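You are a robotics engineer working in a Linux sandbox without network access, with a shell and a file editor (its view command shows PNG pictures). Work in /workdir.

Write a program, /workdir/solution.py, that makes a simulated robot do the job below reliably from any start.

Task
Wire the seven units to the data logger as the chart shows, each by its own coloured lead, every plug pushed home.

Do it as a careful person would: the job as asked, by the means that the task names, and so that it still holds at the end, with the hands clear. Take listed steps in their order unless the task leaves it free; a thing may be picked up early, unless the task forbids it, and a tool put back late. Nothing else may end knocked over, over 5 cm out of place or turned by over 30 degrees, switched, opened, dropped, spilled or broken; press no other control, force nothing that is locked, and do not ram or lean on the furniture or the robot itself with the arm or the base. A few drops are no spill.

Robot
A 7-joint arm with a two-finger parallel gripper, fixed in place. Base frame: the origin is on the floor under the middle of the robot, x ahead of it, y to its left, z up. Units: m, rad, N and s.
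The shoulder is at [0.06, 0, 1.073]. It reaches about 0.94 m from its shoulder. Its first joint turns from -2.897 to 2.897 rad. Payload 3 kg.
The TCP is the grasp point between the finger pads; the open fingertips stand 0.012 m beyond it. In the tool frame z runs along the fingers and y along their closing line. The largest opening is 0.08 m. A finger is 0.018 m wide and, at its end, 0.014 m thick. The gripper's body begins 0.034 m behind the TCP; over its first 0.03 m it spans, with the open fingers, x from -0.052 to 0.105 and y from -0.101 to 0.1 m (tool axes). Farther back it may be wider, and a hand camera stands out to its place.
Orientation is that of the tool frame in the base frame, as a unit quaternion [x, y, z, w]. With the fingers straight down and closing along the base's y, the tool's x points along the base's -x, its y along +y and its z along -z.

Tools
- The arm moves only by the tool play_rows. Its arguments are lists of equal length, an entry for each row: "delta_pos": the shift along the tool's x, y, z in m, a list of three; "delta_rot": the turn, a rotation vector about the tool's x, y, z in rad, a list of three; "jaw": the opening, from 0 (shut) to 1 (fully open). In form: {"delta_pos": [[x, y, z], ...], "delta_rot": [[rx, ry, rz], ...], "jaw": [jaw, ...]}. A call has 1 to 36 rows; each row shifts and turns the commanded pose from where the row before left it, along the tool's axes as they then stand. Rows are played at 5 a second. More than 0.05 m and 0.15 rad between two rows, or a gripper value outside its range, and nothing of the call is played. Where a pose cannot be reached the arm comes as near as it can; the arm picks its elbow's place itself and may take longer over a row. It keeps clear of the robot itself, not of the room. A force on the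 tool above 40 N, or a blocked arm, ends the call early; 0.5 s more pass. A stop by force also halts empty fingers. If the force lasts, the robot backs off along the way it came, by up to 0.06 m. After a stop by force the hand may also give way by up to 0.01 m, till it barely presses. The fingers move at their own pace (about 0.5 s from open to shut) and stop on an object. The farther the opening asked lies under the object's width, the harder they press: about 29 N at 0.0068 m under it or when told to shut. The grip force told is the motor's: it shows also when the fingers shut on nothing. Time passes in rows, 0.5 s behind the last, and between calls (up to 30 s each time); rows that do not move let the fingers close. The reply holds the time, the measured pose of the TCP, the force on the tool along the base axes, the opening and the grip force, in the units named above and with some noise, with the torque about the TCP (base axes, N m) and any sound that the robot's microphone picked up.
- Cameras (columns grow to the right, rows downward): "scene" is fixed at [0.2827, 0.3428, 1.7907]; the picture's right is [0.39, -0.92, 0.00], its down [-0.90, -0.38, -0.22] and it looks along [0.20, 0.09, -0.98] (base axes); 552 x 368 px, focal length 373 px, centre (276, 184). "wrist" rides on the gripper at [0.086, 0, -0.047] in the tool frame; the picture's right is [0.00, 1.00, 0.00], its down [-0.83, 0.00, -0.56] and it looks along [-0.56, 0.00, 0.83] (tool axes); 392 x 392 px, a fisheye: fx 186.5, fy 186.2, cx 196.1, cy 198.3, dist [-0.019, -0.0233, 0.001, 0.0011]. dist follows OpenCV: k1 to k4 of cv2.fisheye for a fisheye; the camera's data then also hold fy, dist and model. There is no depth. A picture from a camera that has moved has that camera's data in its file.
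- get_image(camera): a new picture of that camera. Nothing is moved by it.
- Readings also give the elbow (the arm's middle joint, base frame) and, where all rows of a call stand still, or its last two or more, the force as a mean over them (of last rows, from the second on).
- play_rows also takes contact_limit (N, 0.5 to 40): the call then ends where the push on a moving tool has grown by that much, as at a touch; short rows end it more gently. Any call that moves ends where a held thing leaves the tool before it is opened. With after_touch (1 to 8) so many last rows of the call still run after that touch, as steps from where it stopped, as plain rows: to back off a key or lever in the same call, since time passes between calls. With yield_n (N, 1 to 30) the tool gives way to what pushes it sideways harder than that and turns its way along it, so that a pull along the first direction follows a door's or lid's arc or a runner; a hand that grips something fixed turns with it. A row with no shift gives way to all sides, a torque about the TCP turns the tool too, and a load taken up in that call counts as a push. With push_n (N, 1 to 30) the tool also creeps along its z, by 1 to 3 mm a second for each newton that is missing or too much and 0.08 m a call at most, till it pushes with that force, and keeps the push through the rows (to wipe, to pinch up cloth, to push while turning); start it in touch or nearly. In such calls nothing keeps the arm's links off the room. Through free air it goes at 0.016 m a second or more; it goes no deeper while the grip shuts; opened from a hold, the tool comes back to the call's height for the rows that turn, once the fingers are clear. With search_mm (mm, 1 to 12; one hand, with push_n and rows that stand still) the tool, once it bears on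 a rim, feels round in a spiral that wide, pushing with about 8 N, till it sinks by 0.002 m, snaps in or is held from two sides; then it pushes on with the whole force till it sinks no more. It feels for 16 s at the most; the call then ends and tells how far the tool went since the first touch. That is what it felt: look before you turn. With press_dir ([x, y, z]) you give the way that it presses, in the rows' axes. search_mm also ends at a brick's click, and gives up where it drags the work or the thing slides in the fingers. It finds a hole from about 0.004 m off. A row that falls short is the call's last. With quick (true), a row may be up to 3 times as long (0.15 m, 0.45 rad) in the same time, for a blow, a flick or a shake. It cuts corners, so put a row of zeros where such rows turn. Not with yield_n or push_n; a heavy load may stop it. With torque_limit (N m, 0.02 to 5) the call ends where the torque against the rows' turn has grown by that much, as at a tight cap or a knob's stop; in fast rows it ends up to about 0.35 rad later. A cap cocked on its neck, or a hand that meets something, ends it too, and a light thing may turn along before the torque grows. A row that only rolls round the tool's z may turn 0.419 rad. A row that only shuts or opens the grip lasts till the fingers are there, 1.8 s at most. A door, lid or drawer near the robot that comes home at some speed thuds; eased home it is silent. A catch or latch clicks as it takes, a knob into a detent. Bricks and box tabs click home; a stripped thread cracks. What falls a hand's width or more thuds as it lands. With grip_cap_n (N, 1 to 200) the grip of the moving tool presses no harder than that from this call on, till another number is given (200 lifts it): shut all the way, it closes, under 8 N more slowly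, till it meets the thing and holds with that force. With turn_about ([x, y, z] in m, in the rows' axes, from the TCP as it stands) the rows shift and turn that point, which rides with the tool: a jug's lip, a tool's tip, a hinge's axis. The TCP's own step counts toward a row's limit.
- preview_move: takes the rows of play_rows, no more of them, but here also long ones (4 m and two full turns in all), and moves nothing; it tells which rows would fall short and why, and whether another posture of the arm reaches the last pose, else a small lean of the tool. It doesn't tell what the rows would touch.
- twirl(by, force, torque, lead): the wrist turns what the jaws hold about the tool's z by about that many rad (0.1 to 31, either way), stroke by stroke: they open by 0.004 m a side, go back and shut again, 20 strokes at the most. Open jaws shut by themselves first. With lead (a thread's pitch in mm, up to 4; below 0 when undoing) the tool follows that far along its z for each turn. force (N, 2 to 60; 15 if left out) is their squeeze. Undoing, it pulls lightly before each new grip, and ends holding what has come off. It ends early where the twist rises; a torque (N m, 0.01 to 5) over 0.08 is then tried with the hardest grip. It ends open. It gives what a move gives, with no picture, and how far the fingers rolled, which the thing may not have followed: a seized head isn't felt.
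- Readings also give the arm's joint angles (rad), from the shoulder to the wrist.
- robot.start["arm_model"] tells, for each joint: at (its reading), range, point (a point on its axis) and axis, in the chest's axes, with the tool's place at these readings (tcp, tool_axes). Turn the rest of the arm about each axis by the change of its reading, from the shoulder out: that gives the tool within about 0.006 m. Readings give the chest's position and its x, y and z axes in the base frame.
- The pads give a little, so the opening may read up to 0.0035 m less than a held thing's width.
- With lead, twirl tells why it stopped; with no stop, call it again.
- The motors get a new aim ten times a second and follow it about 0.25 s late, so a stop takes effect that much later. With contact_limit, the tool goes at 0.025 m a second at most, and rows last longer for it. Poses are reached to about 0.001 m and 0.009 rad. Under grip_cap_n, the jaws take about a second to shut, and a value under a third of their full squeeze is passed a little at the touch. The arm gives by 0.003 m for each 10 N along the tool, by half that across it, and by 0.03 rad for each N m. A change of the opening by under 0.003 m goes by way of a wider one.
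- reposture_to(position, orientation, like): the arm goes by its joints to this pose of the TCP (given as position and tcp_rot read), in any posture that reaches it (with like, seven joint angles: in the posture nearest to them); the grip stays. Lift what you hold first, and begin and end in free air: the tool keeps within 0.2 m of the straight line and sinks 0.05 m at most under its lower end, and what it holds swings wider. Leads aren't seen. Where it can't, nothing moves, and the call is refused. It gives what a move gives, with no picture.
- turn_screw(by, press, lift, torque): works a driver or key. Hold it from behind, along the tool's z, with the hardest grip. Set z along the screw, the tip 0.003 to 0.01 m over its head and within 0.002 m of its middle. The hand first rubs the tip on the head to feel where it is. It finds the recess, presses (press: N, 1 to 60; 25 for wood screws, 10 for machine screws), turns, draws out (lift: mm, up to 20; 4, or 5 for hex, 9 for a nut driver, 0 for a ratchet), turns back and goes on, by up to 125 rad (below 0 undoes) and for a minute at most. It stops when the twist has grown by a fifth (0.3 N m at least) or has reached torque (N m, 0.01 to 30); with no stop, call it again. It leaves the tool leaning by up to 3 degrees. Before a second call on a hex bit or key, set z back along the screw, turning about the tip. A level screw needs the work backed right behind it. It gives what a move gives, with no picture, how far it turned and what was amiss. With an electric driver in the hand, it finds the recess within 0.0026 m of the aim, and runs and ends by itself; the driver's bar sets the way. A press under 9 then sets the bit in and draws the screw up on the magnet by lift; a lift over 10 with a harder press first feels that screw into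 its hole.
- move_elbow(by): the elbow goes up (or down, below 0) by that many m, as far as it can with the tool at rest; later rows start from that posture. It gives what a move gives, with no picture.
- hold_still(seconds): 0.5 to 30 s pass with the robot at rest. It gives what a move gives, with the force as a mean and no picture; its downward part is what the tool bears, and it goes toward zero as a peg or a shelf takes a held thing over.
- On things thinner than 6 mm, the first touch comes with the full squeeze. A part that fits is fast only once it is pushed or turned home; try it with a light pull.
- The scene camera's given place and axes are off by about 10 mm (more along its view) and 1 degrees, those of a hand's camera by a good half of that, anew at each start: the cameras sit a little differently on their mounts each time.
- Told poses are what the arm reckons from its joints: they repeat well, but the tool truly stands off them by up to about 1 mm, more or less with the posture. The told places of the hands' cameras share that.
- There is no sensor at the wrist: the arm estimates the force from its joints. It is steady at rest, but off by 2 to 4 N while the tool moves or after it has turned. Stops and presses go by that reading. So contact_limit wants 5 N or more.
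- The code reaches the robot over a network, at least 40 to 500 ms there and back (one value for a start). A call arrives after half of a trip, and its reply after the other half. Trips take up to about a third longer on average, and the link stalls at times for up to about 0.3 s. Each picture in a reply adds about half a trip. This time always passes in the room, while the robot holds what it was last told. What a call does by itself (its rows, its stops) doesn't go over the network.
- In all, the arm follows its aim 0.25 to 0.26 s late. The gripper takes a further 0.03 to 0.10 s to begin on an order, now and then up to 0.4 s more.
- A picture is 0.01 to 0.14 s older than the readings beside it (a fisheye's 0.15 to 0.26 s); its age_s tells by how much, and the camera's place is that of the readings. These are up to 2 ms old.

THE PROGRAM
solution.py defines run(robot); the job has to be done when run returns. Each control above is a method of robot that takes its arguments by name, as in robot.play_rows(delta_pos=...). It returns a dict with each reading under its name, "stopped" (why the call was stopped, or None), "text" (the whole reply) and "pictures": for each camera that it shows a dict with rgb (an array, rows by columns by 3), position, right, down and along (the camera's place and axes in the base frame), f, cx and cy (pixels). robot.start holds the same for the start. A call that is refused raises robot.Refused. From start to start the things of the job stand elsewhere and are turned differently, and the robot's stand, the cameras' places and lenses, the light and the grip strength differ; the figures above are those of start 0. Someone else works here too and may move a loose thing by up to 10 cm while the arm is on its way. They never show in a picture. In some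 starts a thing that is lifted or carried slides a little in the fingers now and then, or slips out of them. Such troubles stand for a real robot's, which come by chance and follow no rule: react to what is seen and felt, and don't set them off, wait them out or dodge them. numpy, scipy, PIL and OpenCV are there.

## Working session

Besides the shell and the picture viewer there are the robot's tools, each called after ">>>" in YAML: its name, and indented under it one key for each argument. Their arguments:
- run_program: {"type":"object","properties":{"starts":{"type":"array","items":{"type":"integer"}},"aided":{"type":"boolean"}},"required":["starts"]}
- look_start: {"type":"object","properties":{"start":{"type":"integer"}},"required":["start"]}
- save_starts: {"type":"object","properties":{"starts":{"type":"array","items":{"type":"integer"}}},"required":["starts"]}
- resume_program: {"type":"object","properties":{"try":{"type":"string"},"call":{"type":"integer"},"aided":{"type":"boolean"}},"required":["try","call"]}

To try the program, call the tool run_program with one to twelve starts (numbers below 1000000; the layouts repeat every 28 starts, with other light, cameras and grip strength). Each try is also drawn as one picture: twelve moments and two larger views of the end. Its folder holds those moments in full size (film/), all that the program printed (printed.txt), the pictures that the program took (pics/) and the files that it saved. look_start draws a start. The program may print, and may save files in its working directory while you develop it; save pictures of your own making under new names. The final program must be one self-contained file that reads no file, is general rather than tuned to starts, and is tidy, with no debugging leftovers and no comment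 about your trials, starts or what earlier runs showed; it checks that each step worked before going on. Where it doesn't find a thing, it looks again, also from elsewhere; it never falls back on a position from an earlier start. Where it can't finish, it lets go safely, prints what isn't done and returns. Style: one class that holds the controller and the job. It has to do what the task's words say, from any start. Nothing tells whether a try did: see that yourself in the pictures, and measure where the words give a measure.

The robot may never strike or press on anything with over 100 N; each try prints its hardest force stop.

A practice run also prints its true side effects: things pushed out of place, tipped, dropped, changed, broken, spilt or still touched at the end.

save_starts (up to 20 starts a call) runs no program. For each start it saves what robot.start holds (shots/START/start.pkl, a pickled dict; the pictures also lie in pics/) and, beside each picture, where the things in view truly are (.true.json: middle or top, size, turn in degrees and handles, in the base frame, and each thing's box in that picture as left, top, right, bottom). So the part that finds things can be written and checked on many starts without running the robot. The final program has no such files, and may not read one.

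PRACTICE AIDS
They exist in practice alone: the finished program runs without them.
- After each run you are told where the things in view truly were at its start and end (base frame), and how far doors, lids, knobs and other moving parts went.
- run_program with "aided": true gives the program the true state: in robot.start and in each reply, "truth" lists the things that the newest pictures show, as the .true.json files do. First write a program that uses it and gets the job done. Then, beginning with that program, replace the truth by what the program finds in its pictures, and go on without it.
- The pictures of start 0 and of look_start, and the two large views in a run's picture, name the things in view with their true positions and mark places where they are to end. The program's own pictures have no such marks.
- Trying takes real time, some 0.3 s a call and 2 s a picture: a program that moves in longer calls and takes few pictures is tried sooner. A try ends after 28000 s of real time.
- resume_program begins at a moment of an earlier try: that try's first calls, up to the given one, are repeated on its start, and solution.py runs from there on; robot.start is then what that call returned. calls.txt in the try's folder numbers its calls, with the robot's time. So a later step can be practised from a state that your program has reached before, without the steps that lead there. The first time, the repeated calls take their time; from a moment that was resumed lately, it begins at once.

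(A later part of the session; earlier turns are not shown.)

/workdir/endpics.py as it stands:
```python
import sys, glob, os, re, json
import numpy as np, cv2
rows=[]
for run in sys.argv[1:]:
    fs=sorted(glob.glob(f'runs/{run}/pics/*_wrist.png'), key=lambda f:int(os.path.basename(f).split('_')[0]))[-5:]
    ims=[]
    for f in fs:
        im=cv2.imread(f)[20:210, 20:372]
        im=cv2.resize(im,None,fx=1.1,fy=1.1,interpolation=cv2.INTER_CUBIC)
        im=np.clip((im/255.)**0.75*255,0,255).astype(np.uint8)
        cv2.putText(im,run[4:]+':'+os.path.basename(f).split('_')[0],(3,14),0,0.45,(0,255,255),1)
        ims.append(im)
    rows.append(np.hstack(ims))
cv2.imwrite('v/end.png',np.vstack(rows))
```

View /workdir/v/end.png

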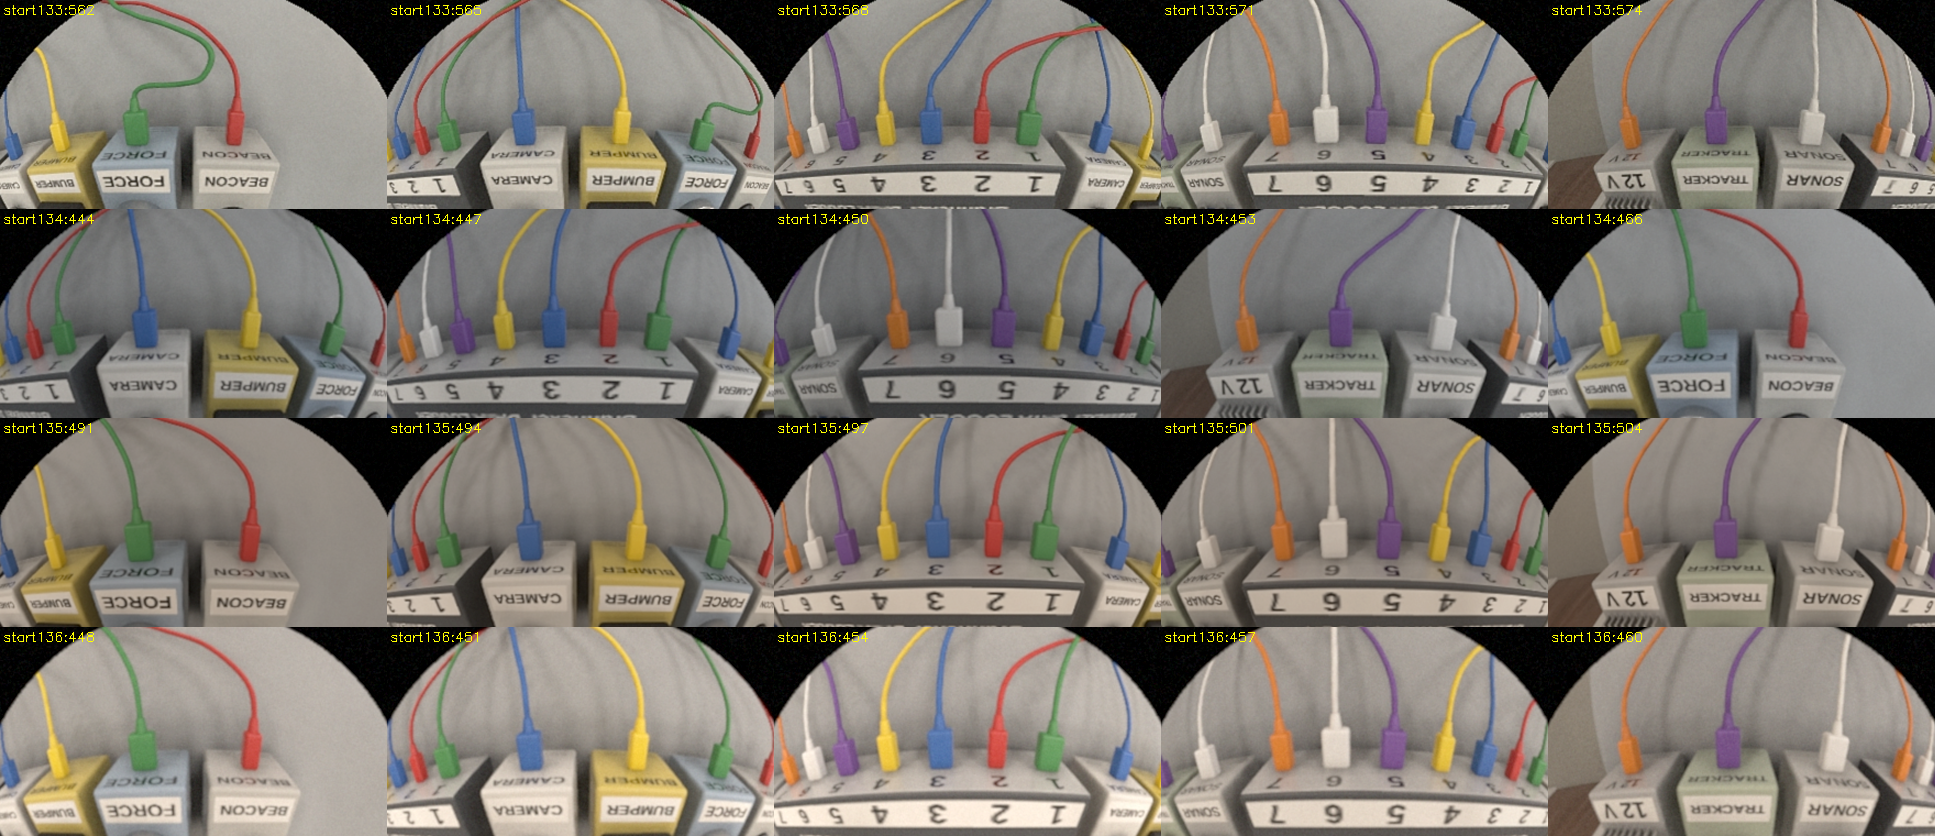

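```bash
cd /workdir && grep -nE "open\(|np\.load|np\.save|imwrite|imread|pickle|truth|TODO|debug|start [0-9]|try [0-9]" solution.py; echo "--- classes/imports"; grep -nE "^(class|import|from|def run)" solution.py; wc -l solution.py; echo "--- runs"; ls runs | tr '\n' ' '; echo; ls runs/056_start133; echo "--- not done lines"; grep -il "not done" runs/0[3-5][0-9]_*/printed.txt; echo '--- 055 prints'; for d in runs/055_*; do echo "== $d"; sort $d/printed.txt | uniq -c | sort -rn | head -20; done
```

```text
--- classes/imports
6:from collections import Counter, namedtuple
7:from functools import partial
8:from itertools import combinations, permutations, product
9:from types import SimpleNamespace
11:import cv2
12:import numpy as np
13:from scipy.ndimage import map_coordinates
14:from scipy.optimize import least_squares, linear_sum_assignment
15:from scipy.spatial.transform import Rotation
72:class Wiring:
1489:def run(robot):
1490 solution.py
--- runs
003_start0 004_start0 005_start0 006_start0 007_start0 008_start1 008_start10 008_start14 008_start17 009_start0 009_start17 010_start17 011_start0 011_start17 011_start3 011_start8 012_start1 012_start17 012_start2 012_start3 012_start4 012_start5 012_start6 012_start7 013_start7 014_start1 015_start4 016_start11 016_start29 016_start33 016_start34 016_start35 016_start9 017_start12 017_start13 017_start62 018_start15 018_start40 018_start41 019_start40 020_start40 021_start40 022_start40 023_start40 024_start40 025_start40 026_start40 027_start40 028_start40 029_start40 030_start16 030_start18 030_start19 030_start20 030_start21 030_start22 031_start23 031_start24 031_start25 031_start26 031_start27 031_start50 031_start56 031_start58 031_start59 031_start64 031_start66 031_start68 032_start38 032_start66 033_start38 033_start66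 034_start11 034_start38 034_start66 035_start28 035_start30 035_start39 035_start55 035_start64 035_start66 035_start69 036_start68 037_start31 037_start32 037_start36 037_start37 037_start42 037_start43 037_start44 037_start45 038_start104 038_start105 038_start106 038_start107 038_start108 038_start109 038_start94 038_start95 039_start102 039_start103 039_start110 039_start111 039_start89 039_start90 039_start91 039_start96 040_start102 041_start112 041_start113 041_start114 041_start115 041_start116 041_start120 041_start121 041_start125 042_start125 043_start121 044_start121 045_start121 046_start121 047_start121 048_start121 049_start121 050_start121 051_start121 052_start25 053_start25 054_start121 055_start126 055_start127 055_start128 055_start129 055_start130 055_start131 055_start132 055_start149 056_start133 056_start134 056_start135 056_start136 
calls.txt
film
film.png
pics
printed.txt
solution.py
--- not done lines
runs/039_start102/printed.txt
runs/039_start96/printed.txt
runs/041_start121/printed.txt
--- 055 prints
== runs/055_start126
      1 the white plug slipped or caught on its way
== runs/055_start127
      1 the purple plug has come out of port 5
== runs/055_start128
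== runs/055_start129
      1 something lies in the way of the fingers at the green lead
== runs/055_start130
      1 the green cable no longer lies where it did
      1 the blue plug slipped or caught on its way
      1 something lies in the way of the fingers at the green lead
== runs/055_start131
      7 the fingers closed to 0.0000 m on the red lead
      2 the yellow plug has come out of BUMPER
      2 something lies in the way of the fingers at the red lead
      1 the red plug no longer lies where it did
      1 the red lead caught on its way
      1 the red cable no longer lies where it did
      1 the green plug has come out of port 1
      1 the fingers closed to 0.0015 m on the red lead
      1 the fingers closed to 0.0000 m on the red plug
      1 the blue plug has come out of CAMERA
      1 something lies in the way of the fingers at the red plug
== runs/055_start132
      1 something lies in the way of the fingers at the blue plug
== runs/055_start149
      4 the fingers closed to 0.0114 m on the white plug
      2 the fingers closed to 0.0000 m on the red lead
      1 the fingers closed to 0.0112 m on the white plug
      1 the fingers closed to 0.0000 m on the white plug
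```

```bash
cd /workdir && for d in runs/039_start96 runs/039_start102 runs/041_start121 runs/040_start102; do echo "== $d"; tail -n 12 $d/printed.txt; head -n 3 $d/calls.txt; done; echo; for d in runs/03[5-9]_* runs/04[01]_* runs/055_* runs/056_*; do echo "$(basename $d) $(md5sum < $d/solution.py | cut -c1-6) truth=$(grep -c truth $d/solution.py)"; done; md5sum sol_0*.py | cut -c1-6,33-; grep -n -i "not done" solution.py sol_038.py
```

```text
== runs/039_start96
something lies in the way of the fingers at the purple plug
Not done: the red plug does not look fully home in BEACON.
1 5.4 s play_rows
2 5.4 s get_image
3 10.8 s play_rows
== runs/039_start102
the green cable no longer lies where it did
something lies in the way of the fingers at the green lead
Not done: the orange plug does not look fully home in 12 V.
1 6.1 s play_rows
2 6.4 s get_image
3 11.6 s play_rows
== runs/041_start121
the fingers closed to 0.0115 m on the white plug
the fingers closed to 0.0115 m on the white plug
the fingers closed to 0.0115 m on the white plug
the fingers closed to 0.0115 m on the white plug
the fingers closed to 0.0000 m on the white lead
the fingers closed to 0.0000 m on the white lead
the fingers closed to 0.0000 m on the white lead
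the fingers closed to 0.0112 m on the white plug
the fingers closed to 0.0115 m on the white plug
the fingers closed to 0.0115 m on the white plug
Not done: the white lead is not plugged into port 6.
Not done: the white lead is not plugged into SONAR.
1 7.1 s play_rows
2 7.2 s get_image
3 13.3 s play_rows
== runs/040_start102
   rest dy 0.00 [ 2.4 -0.8 -0.4] []
   push dy 0.50 [  3.5 -17.9   3.8] []
   back dy 0.40 [ 1.1  0.4 -0.1] []
   pull 0.5 dy 0.40 [ 1.7  3.  -0.1] []
   pull 1.0 dy 0.40 [ 1.6  2.9 -0.2] []
   pull 1.5 dy 0.30 [ 0.4  7.3 -0.4] []
   pull 2.0 dy 0.30 [ 0.3  7.3 -0.5] []
   pull 3.0 dy -0.40 [-0.3  9.  -0.5] []
   pull 4.0 dy -1.20 [-0.7  9.5 -0.4] []
   push dy 0.60 [  2.3 -13.7   2. ] []
  truth FORCE green plug [0.715, 0.19, 0.78] -90.0 90

1 6.1 s play_rows
2 6.4 s get_image
3 11.6 s play_rows

035_start28 df05e1 truth=1
035_start30 df05e1 truth=1
035_start39 df05e1 truth=1
035_start55 df05e1 truth=1
035_start64 df05e1 truth=1
035_start66 df05e1 truth=1
035_start69 df05e1 truth=1
036_start68 bcbd46 truth=1
037_start31 f8a961 truth=1
037_start32 f8a961 truth=1
037_start36 f8a961 truth=1
037_start37 f8a961 truth=1
037_start42 f8a961 truth=1
037_start43 f8a961 truth=1
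037_start44 f8a961 truth=1
037_start45 f8a961 truth=1
038_start104 34d74e truth=0
038_start105 34d74e truth=0
038_start106 34d74e truth=0
038_start107 34d74e truth=0
038_start108 34d74e truth=0
038_start109 34d74e truth=0
038_start94 34d74e truth=0
038_start95 34d74e truth=0
039_start102 34d74e truth=0
039_start103 34d74e truth=0
039_start110 34d74e truth=0
039_start111 34d74e truth=0
039_start89 34d74e truth=0
039_start90 34d74e truth=0
039_start91 34d74e truth=0
039_start96 34d74e truth=0
040_start102 fc2f8c truth=6
041_start112 9bb8fa truth=0
041_start113 9bb8fa truth=0
041_start114 9bb8fa truth=0
041_start115 9bb8fa truth=0
041_start116 9bb8fa truth=0
041_start120 9bb8fa truth=0
041_start121 9bb8fa truth=0
041_start125 9bb8fa truth=0
055_start126 ab6822 truth=0
055_start127 ab6822 truth=0
055_start128 ab6822 truth=0
055_start129 ab6822 truth=0
055_start130 ab6822 truth=0
055_start131 ab6822 truth=0
055_start132 ab6822 truth=0
055_start149 ab6822 truth=0
056_start133 ab6822 truth=0
056_start134 ab6822 truth=0
056_start135 ab6822 truth=0
056_start136 ab6822 truth=0
34d74e  sol_038.py
9bb8fa  sol_041.py
ab6822  sol_054.py
ab6822  sol_055.py
solution.py:1481:            print("Not done: no unit is wired.")
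solution.py:1484:                print(f"Not done: the {colour} lead is not plugged into {socket.name}.")
solution.py:1486:            print(f"Not done: the {plug.colour} plug does not look fully home in {socket.name}.")
sol_038.py:1424:            print("Not done: no unit is wired.")
sol_038.py:1427:                print(f"Not done: the {colour} lead is not plugged into {socket.name}.")
sol_038.py:1429:            print(f"Not done: the {plug.colour} plug does not look fully home in {socket.name}.")
```

```bash
cd /workdir && python3 endpics.py 039_start96 039_start102
```

```text
(no output)
```

View /workdir/v/end.png

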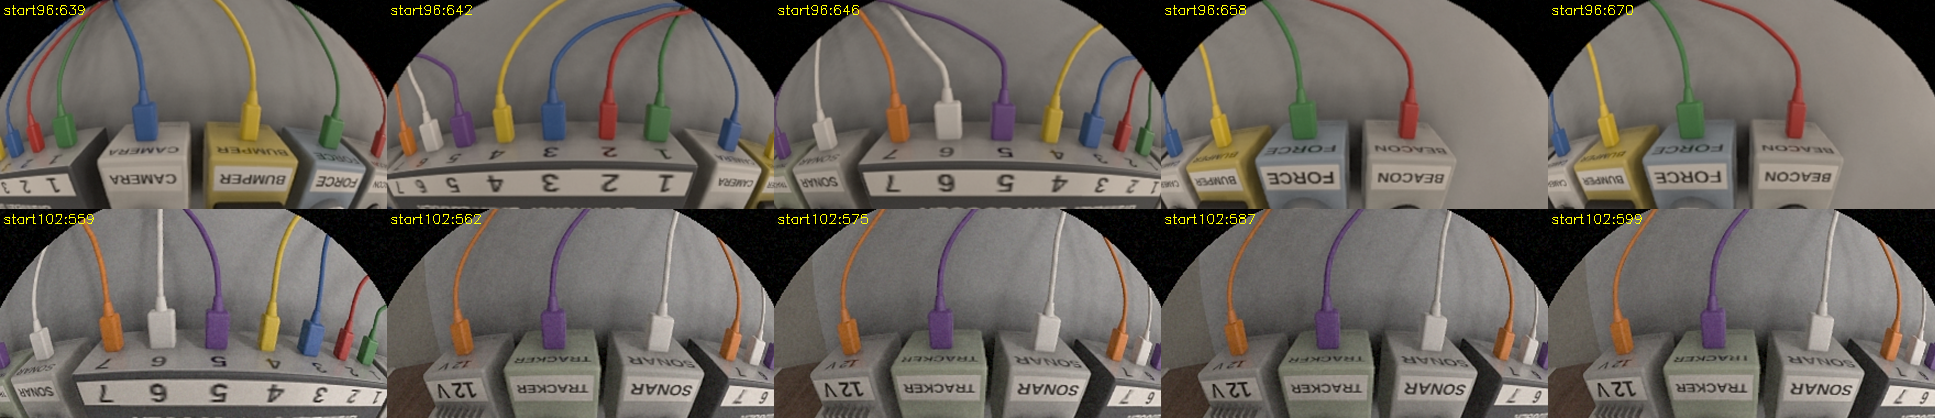

